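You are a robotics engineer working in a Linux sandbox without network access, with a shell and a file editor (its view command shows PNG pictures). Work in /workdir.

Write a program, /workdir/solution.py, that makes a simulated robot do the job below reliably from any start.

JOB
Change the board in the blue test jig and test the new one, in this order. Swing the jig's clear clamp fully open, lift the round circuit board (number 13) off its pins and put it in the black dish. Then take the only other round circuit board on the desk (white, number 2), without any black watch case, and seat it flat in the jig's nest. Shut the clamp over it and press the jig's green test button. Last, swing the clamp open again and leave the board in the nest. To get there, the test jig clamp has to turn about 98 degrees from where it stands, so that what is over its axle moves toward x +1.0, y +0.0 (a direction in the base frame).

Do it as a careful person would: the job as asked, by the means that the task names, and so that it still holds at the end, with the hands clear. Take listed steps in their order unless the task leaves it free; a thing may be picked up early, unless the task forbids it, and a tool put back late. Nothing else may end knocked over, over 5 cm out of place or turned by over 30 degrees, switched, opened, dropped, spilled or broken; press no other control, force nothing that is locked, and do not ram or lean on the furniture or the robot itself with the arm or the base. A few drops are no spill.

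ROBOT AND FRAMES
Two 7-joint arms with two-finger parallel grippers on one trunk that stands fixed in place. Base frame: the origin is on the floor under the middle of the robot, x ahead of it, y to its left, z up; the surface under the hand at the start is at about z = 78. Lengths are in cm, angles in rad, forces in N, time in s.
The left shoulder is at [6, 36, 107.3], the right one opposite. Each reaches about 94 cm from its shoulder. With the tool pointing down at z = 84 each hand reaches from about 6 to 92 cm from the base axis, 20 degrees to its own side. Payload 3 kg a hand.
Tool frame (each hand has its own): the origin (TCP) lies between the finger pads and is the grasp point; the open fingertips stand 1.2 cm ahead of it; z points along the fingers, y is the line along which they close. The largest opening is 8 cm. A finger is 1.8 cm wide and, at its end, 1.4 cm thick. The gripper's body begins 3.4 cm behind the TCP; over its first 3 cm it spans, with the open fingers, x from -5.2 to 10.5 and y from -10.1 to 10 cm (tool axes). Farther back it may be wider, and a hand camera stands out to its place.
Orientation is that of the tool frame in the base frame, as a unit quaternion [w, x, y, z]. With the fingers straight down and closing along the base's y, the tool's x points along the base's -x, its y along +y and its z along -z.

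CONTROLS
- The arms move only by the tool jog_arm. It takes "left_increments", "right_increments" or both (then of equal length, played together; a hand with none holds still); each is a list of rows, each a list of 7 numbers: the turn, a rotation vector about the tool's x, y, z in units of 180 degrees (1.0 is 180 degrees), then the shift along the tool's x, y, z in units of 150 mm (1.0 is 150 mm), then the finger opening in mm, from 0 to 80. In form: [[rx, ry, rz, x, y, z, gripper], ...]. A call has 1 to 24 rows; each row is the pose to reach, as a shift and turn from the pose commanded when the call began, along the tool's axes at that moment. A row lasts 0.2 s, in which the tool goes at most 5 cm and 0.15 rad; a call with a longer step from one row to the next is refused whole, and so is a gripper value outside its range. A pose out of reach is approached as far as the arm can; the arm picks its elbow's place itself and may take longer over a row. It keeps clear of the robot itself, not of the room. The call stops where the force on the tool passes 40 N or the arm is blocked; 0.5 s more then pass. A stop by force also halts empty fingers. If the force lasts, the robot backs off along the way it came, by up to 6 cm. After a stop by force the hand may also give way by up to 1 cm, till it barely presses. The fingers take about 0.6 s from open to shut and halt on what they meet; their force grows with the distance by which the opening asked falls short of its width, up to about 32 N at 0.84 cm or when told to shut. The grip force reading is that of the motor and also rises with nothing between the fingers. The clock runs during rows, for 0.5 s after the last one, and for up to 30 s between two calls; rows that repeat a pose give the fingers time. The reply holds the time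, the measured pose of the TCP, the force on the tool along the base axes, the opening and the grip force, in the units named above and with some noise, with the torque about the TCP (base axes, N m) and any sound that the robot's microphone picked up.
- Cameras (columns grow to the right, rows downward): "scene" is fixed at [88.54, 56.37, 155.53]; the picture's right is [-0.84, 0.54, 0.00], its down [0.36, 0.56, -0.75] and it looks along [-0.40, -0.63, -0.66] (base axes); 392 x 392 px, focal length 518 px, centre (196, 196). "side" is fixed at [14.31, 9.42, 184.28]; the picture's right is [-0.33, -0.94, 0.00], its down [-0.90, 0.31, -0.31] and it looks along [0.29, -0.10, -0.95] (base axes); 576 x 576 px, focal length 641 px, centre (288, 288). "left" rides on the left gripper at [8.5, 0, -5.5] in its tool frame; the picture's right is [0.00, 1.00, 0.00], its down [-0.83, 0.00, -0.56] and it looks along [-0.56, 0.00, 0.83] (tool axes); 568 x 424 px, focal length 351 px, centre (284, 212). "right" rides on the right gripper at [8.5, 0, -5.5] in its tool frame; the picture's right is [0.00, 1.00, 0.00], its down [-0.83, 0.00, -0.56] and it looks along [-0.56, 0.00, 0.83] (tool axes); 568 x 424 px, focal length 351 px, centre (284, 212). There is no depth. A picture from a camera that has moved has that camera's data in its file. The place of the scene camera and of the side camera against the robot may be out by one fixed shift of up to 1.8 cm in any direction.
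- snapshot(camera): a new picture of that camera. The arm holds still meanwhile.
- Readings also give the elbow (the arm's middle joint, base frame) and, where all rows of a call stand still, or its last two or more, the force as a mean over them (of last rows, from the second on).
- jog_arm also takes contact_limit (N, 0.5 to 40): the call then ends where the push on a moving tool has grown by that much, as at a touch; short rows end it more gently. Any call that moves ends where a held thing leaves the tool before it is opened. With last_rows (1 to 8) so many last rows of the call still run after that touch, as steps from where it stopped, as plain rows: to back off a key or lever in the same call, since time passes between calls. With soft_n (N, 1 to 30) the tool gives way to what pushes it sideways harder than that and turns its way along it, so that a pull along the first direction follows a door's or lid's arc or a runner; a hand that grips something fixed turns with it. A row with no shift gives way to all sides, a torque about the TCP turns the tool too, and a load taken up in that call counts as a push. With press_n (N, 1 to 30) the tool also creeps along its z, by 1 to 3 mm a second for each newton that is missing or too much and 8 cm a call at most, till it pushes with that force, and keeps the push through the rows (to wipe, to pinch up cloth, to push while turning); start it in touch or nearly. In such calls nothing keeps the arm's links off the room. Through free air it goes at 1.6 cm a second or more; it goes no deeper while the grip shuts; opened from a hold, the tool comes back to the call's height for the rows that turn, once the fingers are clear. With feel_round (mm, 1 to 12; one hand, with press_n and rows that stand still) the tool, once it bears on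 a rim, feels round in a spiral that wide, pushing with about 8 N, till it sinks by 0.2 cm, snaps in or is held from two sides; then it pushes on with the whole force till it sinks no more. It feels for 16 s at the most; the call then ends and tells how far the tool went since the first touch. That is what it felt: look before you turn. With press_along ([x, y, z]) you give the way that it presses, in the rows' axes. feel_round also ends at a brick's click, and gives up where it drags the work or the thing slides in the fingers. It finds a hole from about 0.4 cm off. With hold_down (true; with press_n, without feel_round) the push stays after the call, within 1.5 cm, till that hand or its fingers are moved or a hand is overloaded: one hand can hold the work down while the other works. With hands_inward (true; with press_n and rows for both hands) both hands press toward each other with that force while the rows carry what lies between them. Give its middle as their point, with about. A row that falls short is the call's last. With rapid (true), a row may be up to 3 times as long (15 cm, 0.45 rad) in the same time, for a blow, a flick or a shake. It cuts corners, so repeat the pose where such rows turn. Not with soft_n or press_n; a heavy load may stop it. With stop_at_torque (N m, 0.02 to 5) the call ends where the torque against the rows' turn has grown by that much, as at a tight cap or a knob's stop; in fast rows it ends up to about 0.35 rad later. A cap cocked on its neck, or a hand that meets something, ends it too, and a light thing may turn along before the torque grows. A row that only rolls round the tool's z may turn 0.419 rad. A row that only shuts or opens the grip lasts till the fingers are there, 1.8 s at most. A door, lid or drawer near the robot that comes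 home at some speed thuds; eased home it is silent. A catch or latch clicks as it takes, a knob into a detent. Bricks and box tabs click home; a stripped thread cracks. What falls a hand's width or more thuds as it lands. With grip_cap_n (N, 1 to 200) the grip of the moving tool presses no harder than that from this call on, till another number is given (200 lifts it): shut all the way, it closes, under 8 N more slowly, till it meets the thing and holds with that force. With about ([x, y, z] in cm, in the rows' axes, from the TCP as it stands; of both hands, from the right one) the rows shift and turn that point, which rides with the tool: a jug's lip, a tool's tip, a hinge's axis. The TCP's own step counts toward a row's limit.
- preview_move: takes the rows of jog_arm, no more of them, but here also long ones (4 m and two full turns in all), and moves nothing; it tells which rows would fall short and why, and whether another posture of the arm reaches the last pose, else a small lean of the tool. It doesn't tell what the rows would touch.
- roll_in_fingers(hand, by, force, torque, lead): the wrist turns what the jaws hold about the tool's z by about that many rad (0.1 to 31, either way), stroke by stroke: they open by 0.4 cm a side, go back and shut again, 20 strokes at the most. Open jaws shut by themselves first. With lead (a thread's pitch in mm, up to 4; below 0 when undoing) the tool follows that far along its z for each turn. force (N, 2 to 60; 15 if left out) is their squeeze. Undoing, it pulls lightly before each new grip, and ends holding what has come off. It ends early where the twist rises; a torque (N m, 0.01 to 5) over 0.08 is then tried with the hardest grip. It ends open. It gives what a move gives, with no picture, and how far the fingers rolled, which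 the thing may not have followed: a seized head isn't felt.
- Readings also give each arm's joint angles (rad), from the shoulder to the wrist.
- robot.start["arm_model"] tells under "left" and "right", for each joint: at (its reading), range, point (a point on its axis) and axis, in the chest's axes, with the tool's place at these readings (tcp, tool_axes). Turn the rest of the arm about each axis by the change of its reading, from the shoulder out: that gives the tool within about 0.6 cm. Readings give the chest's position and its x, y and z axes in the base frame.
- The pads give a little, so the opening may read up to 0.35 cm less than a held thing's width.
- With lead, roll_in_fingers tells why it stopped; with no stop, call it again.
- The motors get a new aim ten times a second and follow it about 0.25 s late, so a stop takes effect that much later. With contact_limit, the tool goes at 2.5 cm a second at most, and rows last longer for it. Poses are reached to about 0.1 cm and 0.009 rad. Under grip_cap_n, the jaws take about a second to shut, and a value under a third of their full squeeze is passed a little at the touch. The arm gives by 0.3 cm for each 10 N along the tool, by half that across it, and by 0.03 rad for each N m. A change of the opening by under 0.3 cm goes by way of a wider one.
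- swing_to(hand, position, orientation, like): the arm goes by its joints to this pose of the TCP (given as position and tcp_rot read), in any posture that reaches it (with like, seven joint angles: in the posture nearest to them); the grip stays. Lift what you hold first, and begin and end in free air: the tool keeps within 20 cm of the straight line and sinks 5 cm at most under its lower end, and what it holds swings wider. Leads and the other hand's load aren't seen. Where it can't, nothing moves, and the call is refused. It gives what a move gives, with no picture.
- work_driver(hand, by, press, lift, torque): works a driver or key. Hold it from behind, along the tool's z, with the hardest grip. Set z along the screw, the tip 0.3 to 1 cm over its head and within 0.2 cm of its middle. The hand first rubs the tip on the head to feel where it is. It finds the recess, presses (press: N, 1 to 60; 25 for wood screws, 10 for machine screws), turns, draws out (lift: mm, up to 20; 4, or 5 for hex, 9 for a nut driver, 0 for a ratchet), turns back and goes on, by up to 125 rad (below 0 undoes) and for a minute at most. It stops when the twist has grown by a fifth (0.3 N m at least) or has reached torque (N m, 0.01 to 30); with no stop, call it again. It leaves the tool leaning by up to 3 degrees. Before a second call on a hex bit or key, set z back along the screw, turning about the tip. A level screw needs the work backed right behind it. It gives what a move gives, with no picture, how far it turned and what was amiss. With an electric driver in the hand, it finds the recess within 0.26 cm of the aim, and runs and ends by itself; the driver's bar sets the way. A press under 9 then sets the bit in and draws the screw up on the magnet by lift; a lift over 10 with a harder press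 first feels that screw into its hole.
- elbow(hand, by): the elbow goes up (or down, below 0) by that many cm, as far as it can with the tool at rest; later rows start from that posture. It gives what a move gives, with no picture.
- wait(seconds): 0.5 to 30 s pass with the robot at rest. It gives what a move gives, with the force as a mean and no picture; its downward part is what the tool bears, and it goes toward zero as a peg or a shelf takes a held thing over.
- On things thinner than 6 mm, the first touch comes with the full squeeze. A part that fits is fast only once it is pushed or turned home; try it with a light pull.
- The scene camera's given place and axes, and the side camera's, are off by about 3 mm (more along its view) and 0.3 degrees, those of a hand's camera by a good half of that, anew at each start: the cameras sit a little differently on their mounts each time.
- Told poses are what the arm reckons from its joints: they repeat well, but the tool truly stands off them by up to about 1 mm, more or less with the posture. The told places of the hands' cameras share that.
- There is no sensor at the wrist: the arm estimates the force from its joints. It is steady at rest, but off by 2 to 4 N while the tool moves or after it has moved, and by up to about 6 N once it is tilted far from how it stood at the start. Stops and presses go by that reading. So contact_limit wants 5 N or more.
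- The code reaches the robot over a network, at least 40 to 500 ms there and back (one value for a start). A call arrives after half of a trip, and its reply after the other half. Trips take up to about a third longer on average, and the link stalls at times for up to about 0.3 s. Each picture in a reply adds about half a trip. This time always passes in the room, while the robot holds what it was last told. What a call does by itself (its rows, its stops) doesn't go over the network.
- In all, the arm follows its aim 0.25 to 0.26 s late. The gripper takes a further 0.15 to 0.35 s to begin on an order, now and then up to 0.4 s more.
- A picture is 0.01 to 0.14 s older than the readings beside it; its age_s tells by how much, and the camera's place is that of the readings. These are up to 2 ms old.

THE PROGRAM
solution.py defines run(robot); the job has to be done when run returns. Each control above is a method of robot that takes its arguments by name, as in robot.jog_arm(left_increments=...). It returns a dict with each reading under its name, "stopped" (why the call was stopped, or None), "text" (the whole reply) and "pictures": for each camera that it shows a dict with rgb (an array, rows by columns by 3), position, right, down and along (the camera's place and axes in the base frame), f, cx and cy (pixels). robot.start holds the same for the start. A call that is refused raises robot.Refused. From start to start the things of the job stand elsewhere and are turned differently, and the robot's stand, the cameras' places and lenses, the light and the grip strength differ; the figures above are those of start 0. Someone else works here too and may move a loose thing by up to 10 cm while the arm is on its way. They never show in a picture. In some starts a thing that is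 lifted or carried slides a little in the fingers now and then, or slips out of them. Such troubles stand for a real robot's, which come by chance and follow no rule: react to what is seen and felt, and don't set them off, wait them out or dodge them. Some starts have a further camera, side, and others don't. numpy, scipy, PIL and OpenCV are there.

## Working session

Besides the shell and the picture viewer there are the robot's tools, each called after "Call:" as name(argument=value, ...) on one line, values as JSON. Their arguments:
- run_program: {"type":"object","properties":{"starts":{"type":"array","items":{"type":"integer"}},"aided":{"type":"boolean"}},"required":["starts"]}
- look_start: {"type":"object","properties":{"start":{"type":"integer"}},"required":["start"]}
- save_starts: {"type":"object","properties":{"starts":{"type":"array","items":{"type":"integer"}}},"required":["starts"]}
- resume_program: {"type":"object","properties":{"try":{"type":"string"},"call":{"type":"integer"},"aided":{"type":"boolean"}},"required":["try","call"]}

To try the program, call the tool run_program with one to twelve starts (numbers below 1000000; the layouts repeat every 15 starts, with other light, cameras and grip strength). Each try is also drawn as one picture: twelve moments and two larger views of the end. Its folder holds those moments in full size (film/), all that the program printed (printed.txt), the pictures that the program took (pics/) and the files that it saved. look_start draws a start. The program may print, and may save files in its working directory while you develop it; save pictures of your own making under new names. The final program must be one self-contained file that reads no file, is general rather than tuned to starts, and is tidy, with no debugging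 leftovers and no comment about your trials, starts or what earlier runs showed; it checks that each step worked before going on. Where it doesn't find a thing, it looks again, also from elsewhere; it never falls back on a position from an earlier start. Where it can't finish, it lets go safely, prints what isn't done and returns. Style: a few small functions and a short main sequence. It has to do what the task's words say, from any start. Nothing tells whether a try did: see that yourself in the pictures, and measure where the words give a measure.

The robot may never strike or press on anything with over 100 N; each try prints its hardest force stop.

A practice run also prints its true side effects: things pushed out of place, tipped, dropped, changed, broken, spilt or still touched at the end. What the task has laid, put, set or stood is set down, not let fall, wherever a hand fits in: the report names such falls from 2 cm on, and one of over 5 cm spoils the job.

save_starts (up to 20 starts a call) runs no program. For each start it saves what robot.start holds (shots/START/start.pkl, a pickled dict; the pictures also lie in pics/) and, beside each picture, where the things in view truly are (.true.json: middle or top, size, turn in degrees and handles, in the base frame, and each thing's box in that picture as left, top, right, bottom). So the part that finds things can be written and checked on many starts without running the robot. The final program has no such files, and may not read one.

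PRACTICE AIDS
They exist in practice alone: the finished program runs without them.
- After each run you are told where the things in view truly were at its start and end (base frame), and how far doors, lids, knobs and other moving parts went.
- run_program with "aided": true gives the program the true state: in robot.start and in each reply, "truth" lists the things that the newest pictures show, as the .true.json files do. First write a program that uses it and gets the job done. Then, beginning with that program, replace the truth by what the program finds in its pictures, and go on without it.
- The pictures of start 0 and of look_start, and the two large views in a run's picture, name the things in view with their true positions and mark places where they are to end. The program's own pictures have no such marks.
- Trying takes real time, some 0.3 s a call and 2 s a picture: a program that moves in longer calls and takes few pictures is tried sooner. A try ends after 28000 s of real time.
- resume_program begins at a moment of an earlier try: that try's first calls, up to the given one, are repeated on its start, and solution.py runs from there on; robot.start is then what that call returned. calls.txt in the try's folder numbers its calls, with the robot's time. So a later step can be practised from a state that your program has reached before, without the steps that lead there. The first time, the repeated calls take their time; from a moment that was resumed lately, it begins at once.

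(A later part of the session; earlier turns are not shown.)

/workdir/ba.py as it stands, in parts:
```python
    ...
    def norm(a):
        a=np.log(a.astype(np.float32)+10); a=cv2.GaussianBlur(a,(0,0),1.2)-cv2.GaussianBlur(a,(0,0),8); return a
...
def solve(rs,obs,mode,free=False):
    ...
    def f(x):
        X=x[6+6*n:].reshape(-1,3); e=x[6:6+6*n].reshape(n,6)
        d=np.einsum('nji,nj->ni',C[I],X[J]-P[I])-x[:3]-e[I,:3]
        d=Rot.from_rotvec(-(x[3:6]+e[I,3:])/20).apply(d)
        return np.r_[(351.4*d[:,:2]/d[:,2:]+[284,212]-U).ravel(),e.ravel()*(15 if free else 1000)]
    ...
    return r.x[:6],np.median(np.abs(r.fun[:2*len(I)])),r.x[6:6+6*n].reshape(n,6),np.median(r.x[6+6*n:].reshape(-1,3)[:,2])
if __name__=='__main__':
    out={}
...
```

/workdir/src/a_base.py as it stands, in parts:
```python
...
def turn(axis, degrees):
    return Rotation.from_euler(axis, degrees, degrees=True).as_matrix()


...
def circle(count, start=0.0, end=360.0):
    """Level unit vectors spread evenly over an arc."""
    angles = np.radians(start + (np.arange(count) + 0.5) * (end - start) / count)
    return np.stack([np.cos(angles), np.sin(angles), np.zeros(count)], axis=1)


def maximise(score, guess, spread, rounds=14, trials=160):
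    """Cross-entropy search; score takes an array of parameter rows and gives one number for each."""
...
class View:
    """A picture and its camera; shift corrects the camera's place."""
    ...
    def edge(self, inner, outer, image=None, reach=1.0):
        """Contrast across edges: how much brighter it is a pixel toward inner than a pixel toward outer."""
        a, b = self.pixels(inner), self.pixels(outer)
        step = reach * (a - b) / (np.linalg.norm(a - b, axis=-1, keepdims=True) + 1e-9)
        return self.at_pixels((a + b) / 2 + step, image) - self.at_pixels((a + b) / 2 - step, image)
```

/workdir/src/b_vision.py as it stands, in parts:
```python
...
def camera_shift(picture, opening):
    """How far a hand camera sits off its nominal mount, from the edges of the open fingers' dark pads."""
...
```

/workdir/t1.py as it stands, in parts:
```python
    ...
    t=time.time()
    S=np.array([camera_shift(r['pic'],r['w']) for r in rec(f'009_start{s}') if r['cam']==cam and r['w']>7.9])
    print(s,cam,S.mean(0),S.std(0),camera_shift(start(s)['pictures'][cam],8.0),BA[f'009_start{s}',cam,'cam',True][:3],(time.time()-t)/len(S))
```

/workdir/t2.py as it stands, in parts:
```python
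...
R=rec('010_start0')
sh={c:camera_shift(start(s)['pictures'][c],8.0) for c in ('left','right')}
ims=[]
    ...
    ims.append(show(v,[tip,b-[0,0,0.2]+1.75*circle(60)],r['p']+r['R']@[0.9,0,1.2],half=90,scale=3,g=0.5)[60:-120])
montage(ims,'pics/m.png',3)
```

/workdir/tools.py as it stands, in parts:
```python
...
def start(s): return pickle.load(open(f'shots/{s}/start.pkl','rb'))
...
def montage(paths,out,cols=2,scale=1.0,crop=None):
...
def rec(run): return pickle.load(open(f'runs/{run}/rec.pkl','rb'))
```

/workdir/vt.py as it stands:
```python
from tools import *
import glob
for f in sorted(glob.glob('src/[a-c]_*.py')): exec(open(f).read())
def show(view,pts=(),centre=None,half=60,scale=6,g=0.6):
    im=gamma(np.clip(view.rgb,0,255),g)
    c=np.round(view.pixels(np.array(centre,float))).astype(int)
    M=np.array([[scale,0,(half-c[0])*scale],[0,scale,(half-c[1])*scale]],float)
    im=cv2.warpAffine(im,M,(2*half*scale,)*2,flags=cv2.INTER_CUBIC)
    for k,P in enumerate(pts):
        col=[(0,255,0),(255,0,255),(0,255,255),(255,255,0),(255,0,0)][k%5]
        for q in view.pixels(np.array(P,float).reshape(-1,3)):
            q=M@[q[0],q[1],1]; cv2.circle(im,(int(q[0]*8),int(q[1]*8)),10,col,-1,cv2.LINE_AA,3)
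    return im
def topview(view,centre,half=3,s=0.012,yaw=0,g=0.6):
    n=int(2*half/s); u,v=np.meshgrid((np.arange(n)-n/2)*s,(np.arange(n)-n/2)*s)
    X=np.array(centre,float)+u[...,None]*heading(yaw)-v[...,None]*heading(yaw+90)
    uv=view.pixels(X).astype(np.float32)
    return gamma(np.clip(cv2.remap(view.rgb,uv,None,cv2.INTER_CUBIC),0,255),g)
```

Call:
resume_program(try="010_start0", call=70, aided=true)

```text
start 0: the program ran to its end; ended at 208 s after 46 calls; force stops 1, the hardest at 40 N; side effects: board was dropped, not set down; picture: runs/011_start0/film.png
truly, at the start (base frame, cm): test jig clamp middle [66.7, 11.5, 83.7], turned to 0.0 degrees (shut 0.0, open 100.0); circuit board middle [66.7, 11.5, 82.5], turned -90.0 degrees; parts dish middle [30.3, -4.6, 79.2], turned 9.0 degrees; circuit board middle [74.6, -20.7, 79.5], turned -90.0 degrees; test jig nest top [66.7, 11.5, 82.0], turned -90.0 degrees; test jig test button middle [58.4, 8.5, 82.1], slid to -0.0 (shut 0.0, open 0.2); charger power switch middle [53.7, 39.9, 81.7], slid to 0.0 (shut 0.0, open 1.2); charger middle [56.5, 31.5, 79.7], turned -90.0 degrees; wristwatch middle [67.1, -20.2, 80.2], turned -90.0 degrees; test jig flash button middle [58.4, 12.9, 82.1], slid to -0.0 (shut 0.0, open 0.2); first part of the stud strap middle [68.2, -16.7, 79.6], turned to -0.3 degrees (shut -40.0, open 40.0); first part of the holed strap middle [69.4, -22.8, 79.6], turned to 0.3 degrees (shut -40.0, open 40.0); twin-tip probe middle [68.0, 34.9, 78.6], turned -90.0 degrees; second part of the stud strap middle [70.2, -15.5, 79.1], turned to -0.1 degrees (shut -40.0, open 40.0); second part of the holed strap middle [71.4, -21.8, 79.2], turned to 0.4 degrees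 (shut -40.0, open 40.0); third part of the holed strap middle [72.6, -19.7, 79.0], turned to 0.1 degrees (shut -40.0, open 40.0)
truly, at the end (base frame, cm): test jig clamp middle [66.3, 11.8, 83.7], turned to -0.0 degrees (shut 0.0, open 100.0); circuit board middle [30.0, -4.7, 78.8], turned -91.0 degrees; parts dish middle [30.2, -4.7, 79.2], turned 8.0 degrees; circuit board middle [83.1, -3.5, 78.4], turned -76.0 degrees; test jig nest top [66.3, 11.8, 82.0], turned -88.0 degrees; test jig test button middle [58.1, 8.6, 82.1], slid to -0.0 (shut 0.0, open 0.2); test jig flash button middle [58.0, 13.0, 82.1], slid to -0.0 (shut 0.0, open 0.2); test jig middle [61.2, 8.7, 80.9], turned -88.0 degrees; test jig erase button middle [58.2, 4.2, 82.1], slid to -0.0 (shut 0.0, open 0.2); test jig power switch middle [54.2, 7.9, 82.7], slid to 1.2 (shut 0.0, open 1.2); rubber stamp middle [78.5, 12.5, 81.9], turned -90.0 degrees; charger middle [56.5, 31.5, 79.7], turned -90.0 degrees; label printer print button middle [85.5, 24.9, 83.6], slid to -0.0 (shut 0.0, open 0.2); twin-tip probe middle [68.0, 34.9, 78.6], turned -90.0 degrees; pill pouch middle [76.5, -11.8, 78.0], its own corners [[72.1, -7.1, 78.0], [73.0, -17.1, 78.0], [81.0, -16.4, 78.0], [80.1, -6.4, 78.0]], 100% lying open; label printer power switch middle [85.0, 31.0, 84.2], slid to 0.0 (shut 0.0, open 1.2)
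truly, parts that move: test jig clamp turns from 0 (shut) to 100 (open) degrees: 0 at the start, 0 to 100 on the way, -0 at the end; test jig test button slides from 0 (shut) to 2 (open) mm: -0 at the start, -0 to -0 on the way, -0 at the end; charger power switch slides from 0 (shut) to 12 (open) mm: 0 at the start, 0 to 0 on the way, 0 at the end; test jig flash button slides from 0 (shut) to 2 (open) mm: -0 at the start, -0 to -0 on the way, -0 at the end; first part of the stud strap turns from -40 (shut) to 40 (open) degrees: -0.3 at the start, -0.3 to -0.1 on the way, -0.1 at the end; first part of the holed strap turns from -40 (shut) to 40 (open) degrees: 0.3 at the start, 0.3 to 0.8 on the way, 0.8 at the end; second part of the stud strap turns from -40 (shut) to 40 (open) degrees: -0.1 at the start, -0.1 to -0.1 on the way, -0.1 at the end; second part of the holed strap turns from -40 (shut) to 40 (open) degrees: 0.4 at the start, 0.4 to 1 on the way, 1 at the end
[64.27 11.78 85.68] f [-1.7  0.4 -1.2] 2.97 0.1 ['heard: click', 'stops so far: 1, the hardest at 40 N']
up -0.0 [69.9, 11.8, 83.6] [63.9, 11.7, 85.3] tcp [64.09 11.61 89.39] f [-0.4 -2.5 -2. ] 2.97 0.0 ['stops so far: 1, the hardest at 40 N']
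at -0.0 [69.9, 11.8, 83.6] [63.9, 11.7, 85.3] tcp [63.96 11.81 85.85] f [-3.3 -0.9 -0.6] 2.97 0.0 ['stops so far: 1, the hardest at 40 N']
knob -0.0 [69.9, 11.8, 83.6] [63.9, 11.7, 85.3] tcp [63.96 11.79 85.86] f [-1.9 -0.8 -2.3] 1.56 3.4 ['stops so far: 1, the hardest at 40 N']
a27 25.0 [69.9, 11.8, 83.6] [65.2, 11.7, 87.7] tcp [65.25 11.8  88.2 ] f [-7.1  3.1  0.3] 1.59 3.7 ['stops so far: 1, the hardest at 40 N']
a52 50.9 [69.9, 11.8, 83.6] [67.5, 11.8, 89.3] tcp [67.5  11.86 89.87] f [-5.7  4.3  2.6] 1.59 3.8 ['stops so far: 1, the hardest at 40 N']
a76 75.9 [69.9, 11.8, 83.6] [70.1, 11.8, 89.8] tcp [70.14 11.92 90.41] f [-3.2  3.5  3.8] 1.59 4.1 ['stops so far: 1, the hardest at 40 N']
a100 100.0 [69.9, 11.8, 83.6] [72.6, 11.9, 89.2] tcp [72.65 11.98 89.8 ] f [-4.2  2.3  4.7] 1.59 3.7 ['stops so far: 1, the hardest at 40 N']
rel 100.0 [69.9, 11.8, 83.6] [72.6, 11.9, 89.2] tcp [72.65 11.98 89.8 ] f [-3.  -0.9 -0.2] 2.97 0.1 ['stops so far: 1, the hardest at 40 N']
up 100.0 [69.9, 11.8, 83.6] [72.6, 11.9, 89.2] tcp [72.59 11.76 93.37] f [-1.1 -0.7 -1.8] 2.97 0.1 ['stops so far: 1, the hardest at 40 N']
at 99.6 [69.9, 11.8, 83.6] [72.6, 11.9, 89.2] tcp [72.59 11.78 89.39] f [-0.7 -1.2  0.3] 2.97 0.1 ['stops so far: 1, the hardest at 40 N']
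knob 98.1 [70.0, 11.7, 83.6] [72.5, 11.8, 89.3] tcp [72.61 11.89 89.46] f [-2.4  2.7  0.2] 1.59 3.6 ['stops so far: 1, the hardest at 40 N']
a75 73.1 [70.0, 11.7, 83.6] [69.9, 11.7, 89.8] tcp [70.   11.78 89.93] f [ 1.3  0.  -6.2] 1.59 3.7 ['stops so far: 1, the hardest at 40 N']
a50 48.3 [70.0, 11.8, 83.6] [67.3, 11.7, 89.2] tcp [67.39 11.81 89.34] f [ 1.8  1.  -5.2] 1.59 2.8 ['stops so far: 1, the hardest at 40 N']
a25 25.5 [69.9, 11.9, 83.6] [65.2, 11.8, 87.7] tcp [65.33 11.91 87.9 ] f [ 1.6  2.7 -3. ] 1.59 2.8 ['stops so far: 1, the hardest at 40 N']
a0 0.2 [69.9, 12.0, 83.6] [63.9, 11.8, 85.3] tcp [64.05 11.87 85.53] f [ 3.2  1.5 -2.4] 1.59 3.8 ['heard: click', 'stops so far: 1, the hardest at 40 N']
rel -0.0 [69.9, 12.0, 83.6] [63.9, 11.8, 85.3] tcp [64.06 11.88 85.53] f [-0.4  0.9 -1. ] 2.99 0.0 ['stops so far: 1, the hardest at 40 N']
up -0.0 [69.9, 12.0, 83.6] [63.9, 11.8, 85.3] tcp [63.88 11.82 89.53] f [-0.4 -1.2 -1.3] 2.99 0.1 ['stops so far: 1, the hardest at 40 N']
```

```bash
cd /workdir; sed "s/'stops so far: 1, the hardest at 40 N'//" runs/011_start0/printed.txt | head -24
```

```text
at 100.0 [70.4, 11.5, 83.6] [73.1, 11.4, 89.2] tcp [73.26 11.5  89.79] f [-2.4 -0.5 -2.2] 2.99 0.5 []
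knob 99.7 [70.4, 11.4, 83.6] [73.1, 11.4, 89.2] tcp [73.25 11.55 89.8 ] f [-1.9  1.5 -2.4] 1.56 8.8 []
a75 74.2 [70.4, 11.4, 83.6] [70.4, 11.4, 89.8] tcp [70.54 11.53 90.28] f [ 0.5  2.4 -3.9] 1.56 8.8 []
a50 49.5 [70.4, 11.4, 83.7] [67.7, 11.4, 89.3] tcp [67.88 11.52 89.71] f [ 0.8 -1.5 -5.4] 1.56 9.4 []
a25 27.1 [70.1, 11.6, 83.6] [65.6, 11.5, 87.8] tcp [65.72 11.66 88.17] f [ 3.4  1.2 -2.2] 1.56 9.2 []
a0 3.3 [70.1, 11.6, 83.6] [64.2, 11.5, 85.6] tcp [64.46 11.62 85.95] f [ 3.3  4.4 -0.9] 1.56 9.0 []
rel -0.0 [70.1, 11.6, 83.6] [64.1, 11.5, 85.3] tcp [64.46 11.62 85.94] f [0.5 0.2 0.4] 2.97 0.1 ['heard: click', ]
up -0.0 [70.1, 11.6, 83.6] [64.1, 11.5, 85.3] tcp [64.29 11.47 89.78] f [-1.4  0.6 -1.9] 2.97 0.0 []
at -0.0 [70.1, 11.6, 83.6] [64.1, 11.5, 85.3] tcp [64.2  11.58 85.93] f [-3.2 -0.4 -2. ] 2.97 0.1 []
knob -0.0 [70.1, 11.6, 83.6] [64.1, 11.5, 85.3] tcp [64.2  11.62 85.94] f [-1.7  0.5 -2.3] 1.59 3.9 []
a28 24.2 [70.1, 11.6, 83.6] [65.4, 11.5, 87.6] tcp [65.52 11.63 88.23] f [-7.3  2.7  0. ] 1.59 3.4 []
a52 48.6 [70.1, 11.6, 83.6] [67.4, 11.5, 89.2] tcp [67.7  11.66 89.78] f [-4.9  3.7  1.4] 1.59 3.3 []
a76 73.5 [70.1, 11.6, 83.6] [70.1, 11.6, 89.8] tcp [70.37 11.68 90.33] f [-2.6  0.4  3.3] 1.61 4.0 []
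a100 97.9 [70.1, 11.6, 83.6] [72.6, 11.6, 89.3] tcp [72.97 11.69 89.76] f [-2.   1.1  3.4] 1.59 2.7 []
rel 97.9 [70.1, 11.6, 83.6] [72.6, 11.6, 89.3] tcp [72.96 11.69 89.75] f [-2.1 -1.2 -1.8] 2.99 0.0 []
up 97.9 [70.1, 11.6, 83.6] [72.6, 11.6, 89.3] tcp [72.86 11.62 93.39] f [-1.9 -1.  -2.1] 2.99 0.1 []
at 97.9 [70.1, 11.6, 83.6] [72.6, 11.6, 89.3] tcp [72.89 11.56 89.47] f [-1.5 -0.7 -1.1] 2.99 0.1 []
knob 97.7 [70.2, 11.5, 83.6] [72.7, 11.5, 89.3] tcp [72.91 11.65 89.49] f [-0.5 -2.  -1.1] 1.56 3.3 []
a75 72.9 [70.2, 11.5, 83.6] [70.0, 11.5, 89.9] tcp [70.24 11.6  89.97] f [ 0.3 -1.5 -4.9] 1.59 3.6 []
a50 48.7 [70.1, 11.5, 83.8] [67.3, 11.5, 89.4] tcp [67.61 11.63 89.48] f [ 2.6  0.6 -5.2] 1.59 4.0 []
a25 25.7 [69.9, 11.8, 83.6] [65.2, 11.7, 87.8] tcp [65.51 11.78 87.96] f [ 1.5  1.6 -4.7] 1.59 4.2 []
a0 1.4 [69.9, 11.8, 83.6] [64.0, 11.7, 85.4] tcp [64.26 11.76 85.62] f [ 1.8  4.6 -3.6] 1.59 4.6 []
rel -0.0 [69.9, 11.8, 83.6] [63.9, 11.7, 85.3] tcp [64.27 11.78 85.68] f [-1.7  0.4 -1.2] 2.97 0.1 ['heard: click', ]
up -0.0 [69.9, 11.8, 83.6] [63.9, 11.7, 85.3] tcp [64.09 11.61 89.39] f [-0.4 -2.5 -2. ] 2.97 0.0 []
```

```bash
cd /workdir; cat > t3.py <<'EOF'
from vt import *
np.set_printoptions(precision=3,suppress=True)
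def fitcircle(v,c,r,arc=(0,360),image=None,sign=1,sp=0.2,dr=0.1):
    U=circle(48,*arc)
    def sc(P):
        C=np.c_[P[:,:2],np.full(len(P),c[2])][:,None]; rr=P[:,2,None,None]
        return np.sqrt(np.clip(sign*v.edge(C+U*(rr-.01),C+U*(rr+.01),image),0,None)).mean(1)
    P,s=maximise(sc,[c[0],c[1],r],[sp,sp,dr],trials=400); return np.r_[P[:2],c[2]],P[2],s
def tri(obs):
    A=np.zeros((3,3)); b=np.zeros(3)
    for o,p in obs:
        d=(p-o)/np.linalg.norm(p-o); M=np.eye(3)-np.outer(d,d); A+=M; b+=M@o
    X=np.linalg.solve(A,b)
    return X,np.array([np.linalg.norm(np.cross(X-o,(p-o)/np.linalg.norm(p-o))) for o,p in obs])
if __name__=='__main__':
  ims=[]
  for s in (0,1,3,9):
    R=[r for r in rec(f'009_start{s}') if r['cam']=='left' and r['tag']=='cal']
    sh=camera_shift(start(s)['pictures']['left'],8.0)
    J=np.array([t for t in R[0]['truth'] if t['name']=='test jig nest'][0]['top']); J[2]=0
    V=[View(r['pic'],sh) for r in R]
    out={}
    for name,c,r,arc in [('ring',(0,0,82.3),2.42,(0,360)),('flash',(-8.3,1.4,82.4),.8,(0,360)),('test',(-8.3,-3,82.4),.8,(0,360)),('erase',(-8.3,-7.4,82.4),.8,(0,360)),('post',(-2.8,0,83.4),.3,(0,360))]:
        F=[(v,)+fitcircle(v,J+c,r,arc,v.rgb.max(2)) for v in V]
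        X,e=tri([(f[0].origin,f[1]) for f in F]); out[name]=X
        print(s,name,X-J,'rel',X-out['ring'],'r',np.round([f[2] for f in F],2),'res %.3f'%e.mean())
    if s==1:
        for v in V[:6]: ims.append(show(v,[],J+[-3,-1,82.3],half=130,scale=2.2) if 0 else topview(v,J+[-3,-2,82.3],8,0.03))
  montage(ims,'pics/m.png',3)
EOF
python3 t3.py
```

```text
0 ring [ 0.059  0.155 82.424] rel [0. 0. 0.] r [2.4  2.39 2.39 2.4  2.41 2.41 2.4  2.41] res 0.031
0 flash [-8.249  1.573 82.417] rel [-8.308  1.418 -0.007] r [0.79 0.8  0.77 0.78 0.79 0.79 0.8  0.79] res 0.029
0 test [-8.255 -2.833 82.403] rel [-8.314 -2.988 -0.022] r [0.75 0.76 0.75 0.77 0.78 0.79 0.77 0.77] res 0.026
0 erase [-8.266 -7.245 82.372] rel [-8.325 -7.4   -0.052] r [0.78 0.78 0.78 0.79 0.79 0.8  0.79 0.79] res 0.029
0 post [-2.958  0.126 83.45 ] rel [-3.018 -0.03   1.026] r [0.3  0.31 0.33 0.39 0.15 0.26 0.3  0.42] res 0.116
1 ring [-0.019  0.027 82.473] rel [0. 0. 0.] r [2.39 2.38 2.38 2.39 2.4  2.39 2.39 2.39] res 0.021
1 flash [-8.313  1.421 82.444] rel [-8.294  1.394 -0.028] r [0.79 0.79 0.78 0.78 0.79 0.79 0.79 0.8 ] res 0.024
1 test [-8.319 -2.974 82.448] rel [-8.3   -3.001 -0.025] r [0.76 0.76 0.74 0.77 0.77 0.78 0.77 0.77] res 0.024
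1 erase [-8.317 -7.373 82.423] rel [-8.298 -7.4   -0.049] r [0.78 0.77 0.78 0.78 0.79 0.79 0.78 0.78] res 0.022
1 post [-3.018  0.081 83.631] rel [-2.999  0.054  1.159] r [0.29 0.3  0.32 0.39 0.13 0.29 0.29 0.41] res 0.147
3 ring [-0.03  -0.015 82.296] rel [0. 0. 0.] r [2.4  2.39 2.39 2.4  2.41 2.4  2.4  2.42] res 0.025
3 flash [-8.366  1.368 82.282] rel [-8.335  1.383 -0.014] r [0.8  0.8  0.78 0.79 0.8  0.81 0.81 0.83] res 0.023
3 test [-8.358 -3.042 82.281] rel [-8.328 -3.026 -0.015] r [0.77 0.77 0.76 0.78 0.79 0.8  0.78 0.79] res 0.023
3 erase [-8.353 -7.458 82.258] rel [-8.323 -7.443 -0.038] r [0.79 0.79 0.8  0.8  0.8  0.81 0.79 0.81] res 0.020
3 post [-2.986  0.078 83.579] rel [-2.956  0.093  1.283] r [0.29 0.3  0.34 0.42 0.29 0.29 0.29 0.45] res 0.218
9 ring [ 0.026  0.054 82.436] rel [0. 0. 0.] r [2.38 2.37 2.36 2.38 2.38 2.38 2.37 2.39] res 0.022
9 flash [-8.237  1.463 82.385] rel [-8.263  1.408 -0.051] r [0.78 0.78 0.76 0.77 0.78 0.78 0.79 0.79] res 0.023
9 test [-8.252 -2.916 82.397] rel [-8.278 -2.971 -0.038] r [0.76 0.76 0.75 0.76 0.77 0.78 0.77 0.77] res 0.028
9 erase [-8.27  -7.295 82.387] rel [-8.296 -7.349 -0.048] r [0.77 0.77 0.76 0.78 0.77 0.79 0.78 0.78] res 0.029
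9 post [-2.974  0.097 83.463] rel [-3.     0.043  1.028] r [0.3  0.3  0.32 0.4  0.18 0.26 0.28 0.43] res 0.086
```

View /workdir/pics/m.png

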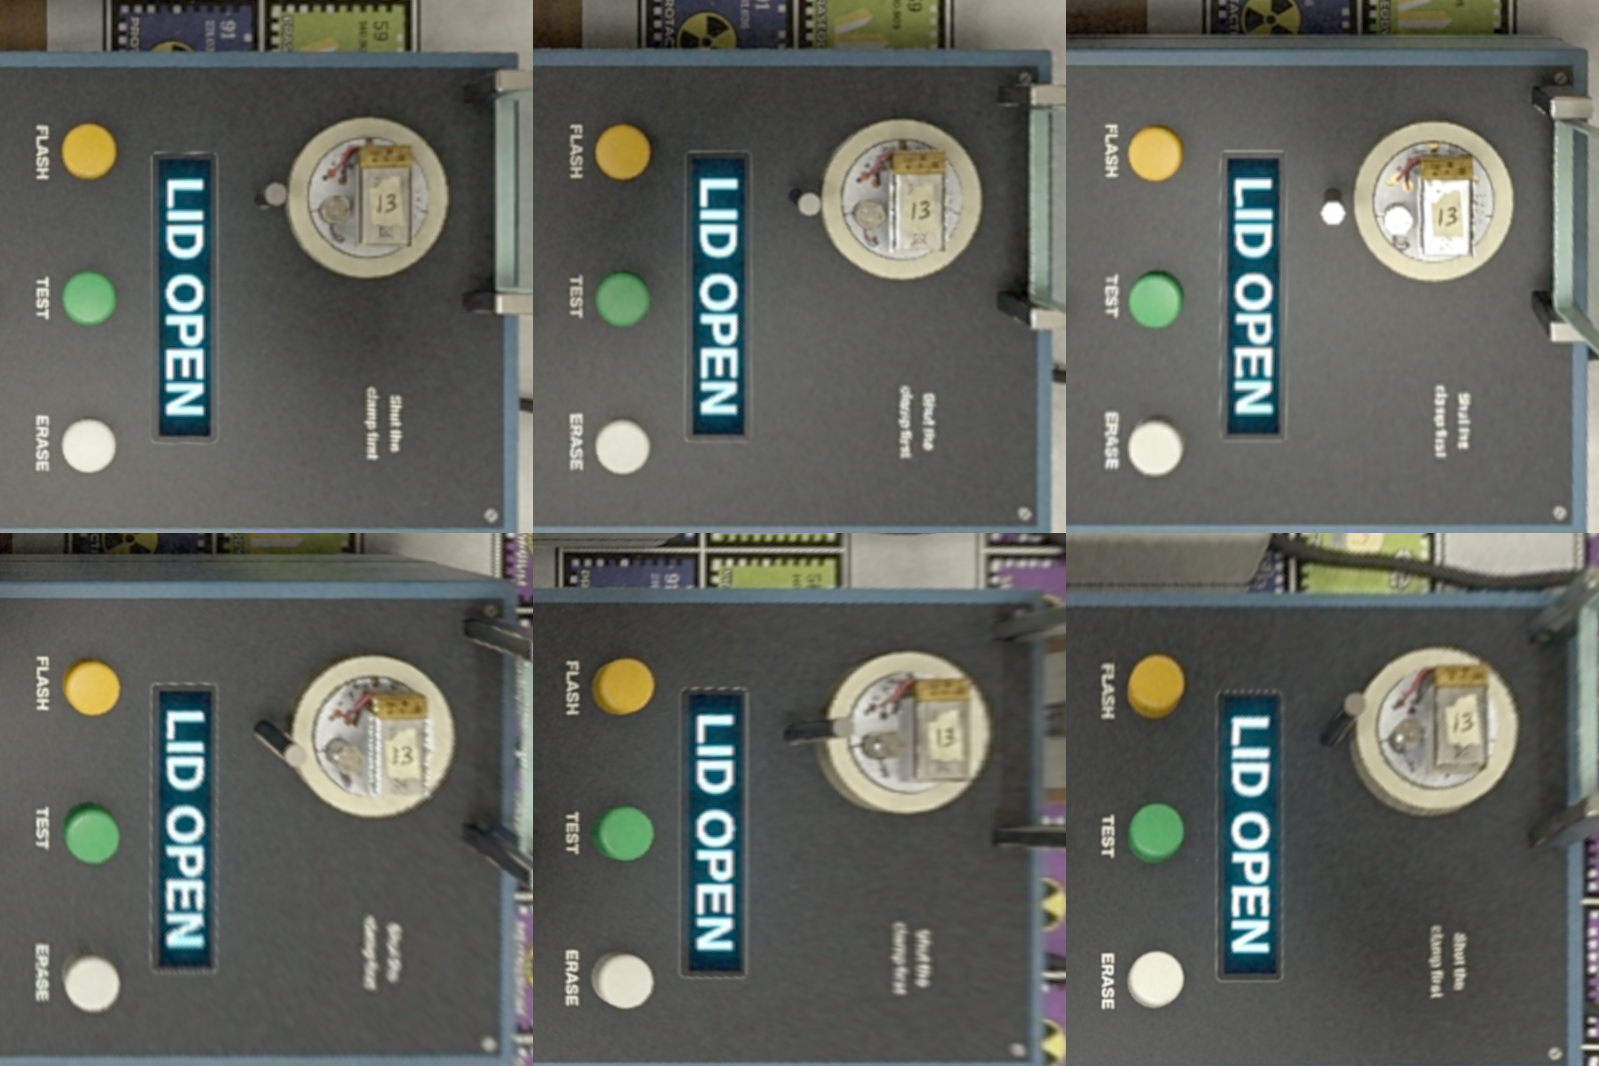

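```bash
cd /workdir; cat > t4.py <<'EOF'
from vt import *
ims=[]
def chroma(v):
    r,g,b=np.moveaxis(np.log(v.rgb+15),2,0); return (r+g)/2-b
def add(r,s,c,half,scale):
    v=View(r['pic'],camera_shift(start(s)['pictures'][r['cam']],8.0))
    a=show(v,[],c,half,scale); k=chroma(v); v.rgb=np.repeat(np.clip(60+200*k,0,255)[...,None],3,2)
    ims.append(np.vstack([a,show(v,[],c,half,scale,g=1)]))
def bc(r,c): return min([np.array(t['centre']) for t in r['truth'] if t['name']=='circuit board'],key=lambda b:np.linalg.norm(b[:2]-c[:2]))
for s in (0,1,3,9):
    R=rec(f'009_start{s}')
    add(R[22],s,bc(R[22],R[22]['p']),50,2)
    add(R[1],s,bc(R[1],R[1]['p']),50,2)
R=rec('010_start0')
for i in (2,5,6,7,11,15,17,20): add(R[i],0,bc(R[i],R[i]['p']),100,1)
montage(ims,'pics/m.png',8)
EOF
python3 t4.py
```

```text
(no output)
```

View /workdir/pics/m.png

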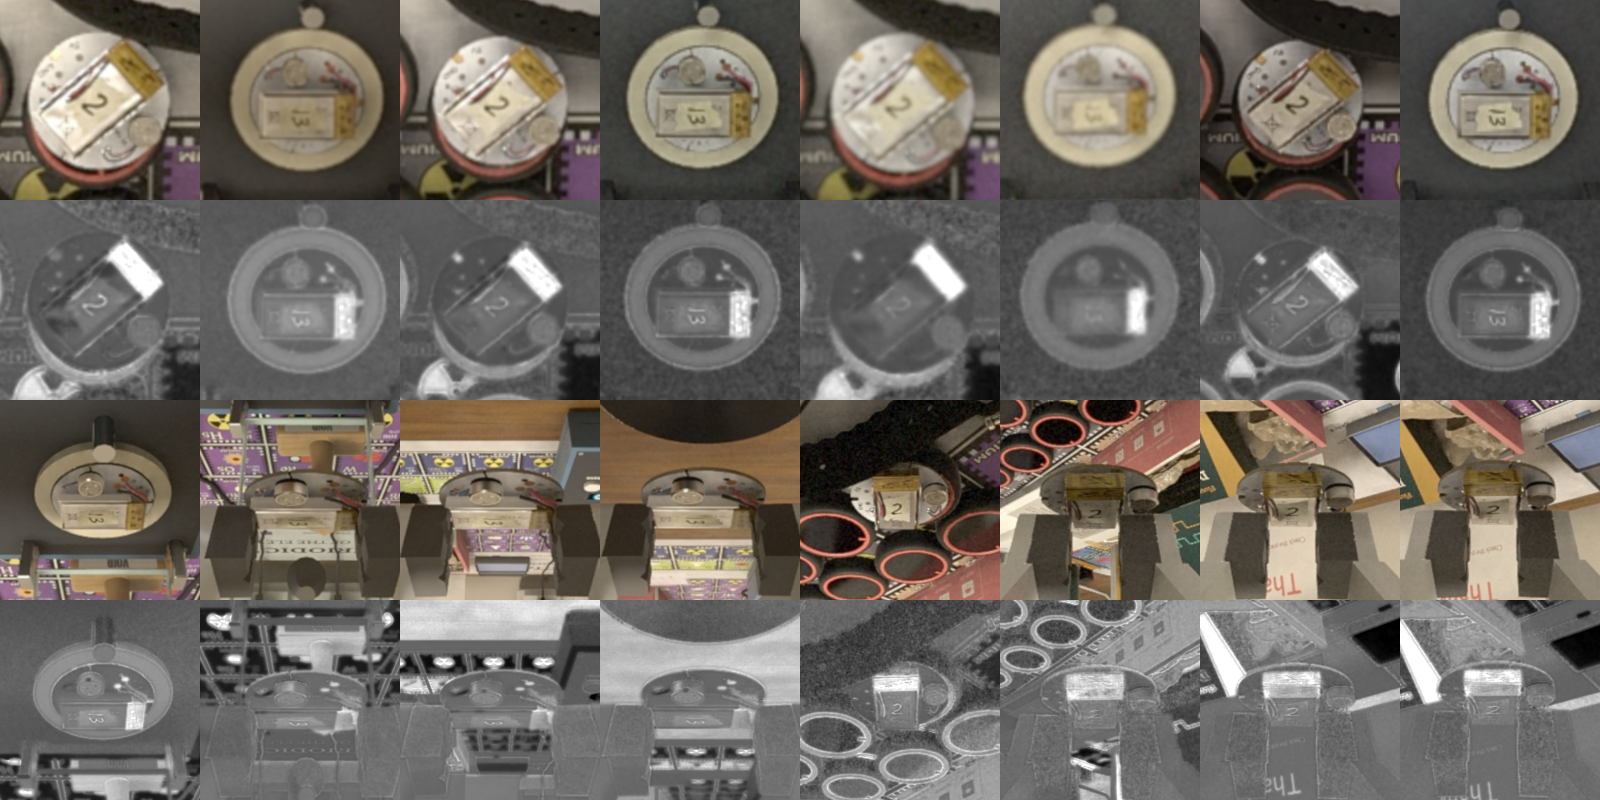

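```bash
cd /workdir; cat > t5.py <<'EOF'
from vt import *
import sys
np.set_printoptions(precision=3,suppress=True)
def chroma(v):
    r,g,b=np.moveaxis(np.log(v.rgb+15),2,0); return ((r+g)/2-b).astype(np.float32)
which=sys.argv[1]
# params: r, u0,u1,v0,v1,h,low
M=np.array([1.75,0.8,1.45,-0.85,0.6,0.6,0.0]) if which=='new' else np.array([1.75,0.75,1.35,-1.05,0.45,0.6,0.0])
U=circle(60); t=np.linspace(0.1,0.9,10)
def score(v,P,M):
    n=max(len(P),len(M)); P=np.broadcast_to(P,(n,4)); M=np.broadcast_to(M,(n,7))
    Rm=turn('z',P[:,3]); C=P[:,None,:3]
    W=lambda X: C+np.einsum('nij,nkj->nki',Rm,np.broadcast_to(X,(n,)+X.shape[-2:]))
    r=M[:,0,None,None]
    a,b=W(U*(r-.01)),W(U*(r+.01))
    if which=='new': d=np.sqrt(np.clip(v.edge(a,b,v.lb),0,None)).mean(1)
    else: d=np.sqrt(np.clip(-v.edge(a,b,v.k),0,None)).mean(1)*2
    cam=np.einsum('nji,nj->ni',Rm,v.origin-P[:,:3])
    u0,u1,v0,v1,h,lo=[M[:,i,None] for i in range(1,7)]
    one=np.ones_like(t); k=0
    for X,N in [((u0*one,v0+(v1-v0)*t,h*one),(-1,0,0)),
                ((u1*one,v0+(v1-v0)*t,np.where(cam[:,:1]>u1,lo,h)*one),(1,0,0)),
                ((u0+(u1-u0)*t,v0*one,np.where(cam[:,1:2]<v0,lo,h)*one),(0,-1,0)),
                ((u0+(u1-u0)*t,v1*one,np.where(cam[:,1:2]>v1,lo,h)*one),(0,1,0))]:
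        X=np.stack(X,-1); N=0.01*np.array(N)
        k=k+np.sqrt(np.clip(v.edge(W(X-N),W(X+N),v.k),0,None)).mean(1)/4
    return d+k
data=[]
for s in (0,1,3,9):
    cam='right' if which=='new' else 'left'
    sh=camera_shift(start(s)['pictures'][cam],8.0)
    R=[r for r in rec(f'009_start{s}') if r['cam']==cam and r['tag'] in('cal','board')]
    B=np.array([t['centre'] for t in R[1]['truth'] if t['name']=='circuit board' and (t['centre'][2]<81)==(which=='new')][0])
    V=[View(r['pic'],sh) for r in R]
    for v in V: v.k=chroma(v); v.lb=np.log(v.rgb[...,2]+15)
    data.append([B,V,np.r_[B-[0,0,.25],130 if which=='new' else 90],None])
for it in range(4):
    for d in data:
        d[2],_=maximise(lambda P:sum(score(v,P,M[None]) for v in d[1]),d[2],[.3,.3,.2,5] if it==0 else [.05,.05,.05,2],trials=100)
        d[3]=[d[2]+np.r_[maximise(lambda Q:score(v,d[2]+np.c_[Q,0*Q],M[None]),[0,0],[.05,.05],rounds=6,trials=60)[0],0,0] for v in d[1]]
    M,sc=maximise(lambda MM:sum(score(v,p[None],MM) for d in data for v,p in zip(d[1],d[3])),M,[.05,.1,.1,.1,.1,.1,.1],trials=100)
    print(M,sc)
for d in data: print(d[2]-np.r_[d[0],0],np.std(d[3],0))
EOF
python3 t5.py new; python3 t5.py old
```

```text
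[ 1.781  0.928  1.486 -0.765  0.632  0.405  0.11 ] 54.450726
[ 1.786  0.923  1.527 -0.741  0.679  0.384  0.172] 56.783577
[ 1.786  0.936  1.528 -0.71   0.712  0.413  0.166] 58.428555
[ 1.786  0.943  1.532 -0.706  0.72   0.415  0.17 ] 59.23178
[  0.01   -0.06   -0.089 134.138] [0.032 0.025 0.    0.   ]
[  0.121  -0.005  -0.217 134.889] [0.022 0.023 0.    0.   ]
[  0.091   0.065  -0.074 135.011] [0.02  0.029 0.    0.   ]
[  0.026   0.041  -0.112 135.597] [0.028 0.029 0.    0.   ]
[ 1.754  0.795  1.388 -1.074  0.353  0.485  0.248] 37.179802
[ 1.754  0.803  1.396 -1.082  0.39   0.454  0.301] 37.93497
[ 1.754  0.803  1.396 -1.082  0.39   0.454  0.301] 37.980846
[ 1.754  0.803  1.396 -1.082  0.39   0.454  0.301] 37.98166
[ 0.063  0.161 -0.03  93.245] [0.028 0.021 0.    0.   ]
[-0.019  0.025  0.028 92.612] [0.016 0.026 0.    0.   ]
[-0.044 -0.007 -0.167 93.049] [0.017 0.023 0.    0.   ]
[ 0.028  0.059 -0.013 92.823] [0.028 0.017 0.    0.   ]
```

```bash
cd /workdir; sed -e 's/\[.3,.3,.2,5\] if it==0 else \[.05,.05,.05,2\]/[.3,.3,.2,0] if it==0 else [.05,.05,.05,0]/; s/130 if which/float(sys.argv[2]) if which/; s/else 90\]/else float(sys.argv[2])]/; s/^    print(M,sc)/print(M,sc)/' t5.py > t5b.py; cat >> t5b.py <<'EOF'
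ims=[]
for d in data[1:3]:
  for v,p in list(zip(d[1],d[3]))[0:9:2]:
    Rm=turn('z',p[3]); r,u0,u1,v0,v1,h,lo=M
    box=np.array([[u,w,z] for u in(u0,u1) for w in(v0,v1) for z in(h,lo)])
    ims.append(show(v,[p[:3]+r*circle(40),p[:3]+box@Rm.T],p[:3],half=42,scale=4))
montage(ims,f'pics/m_{which}.png',5)
EOF
(for y in 130 134 132; do python3 t5b.py new $y | head -1; done) & (for y in 88 93 90; do python3 t5b.py old $y | head -1; done); wait; python3 -c "
from tools import *
montage(['pics/m_new.png','pics/m_old.png'],'pics/m.png',1)"
```

```text
[ 1.754  0.827  1.419 -0.994  0.459  0.439  0.236] 37.793903
[ 1.787  0.934  1.525 -0.605  0.814  0.402  0.168] 59.107285
[ 1.754  0.799  1.392 -1.073  0.399  0.482  0.315] 37.886723
[ 1.787  0.93   1.53  -0.694  0.736  0.405  0.165] 59.298332
[ 1.75   0.82   1.416 -1.038  0.435  0.452  0.276] 38.003983
[ 1.785  0.935  1.526 -0.648  0.776  0.407  0.168] 59.204365
```

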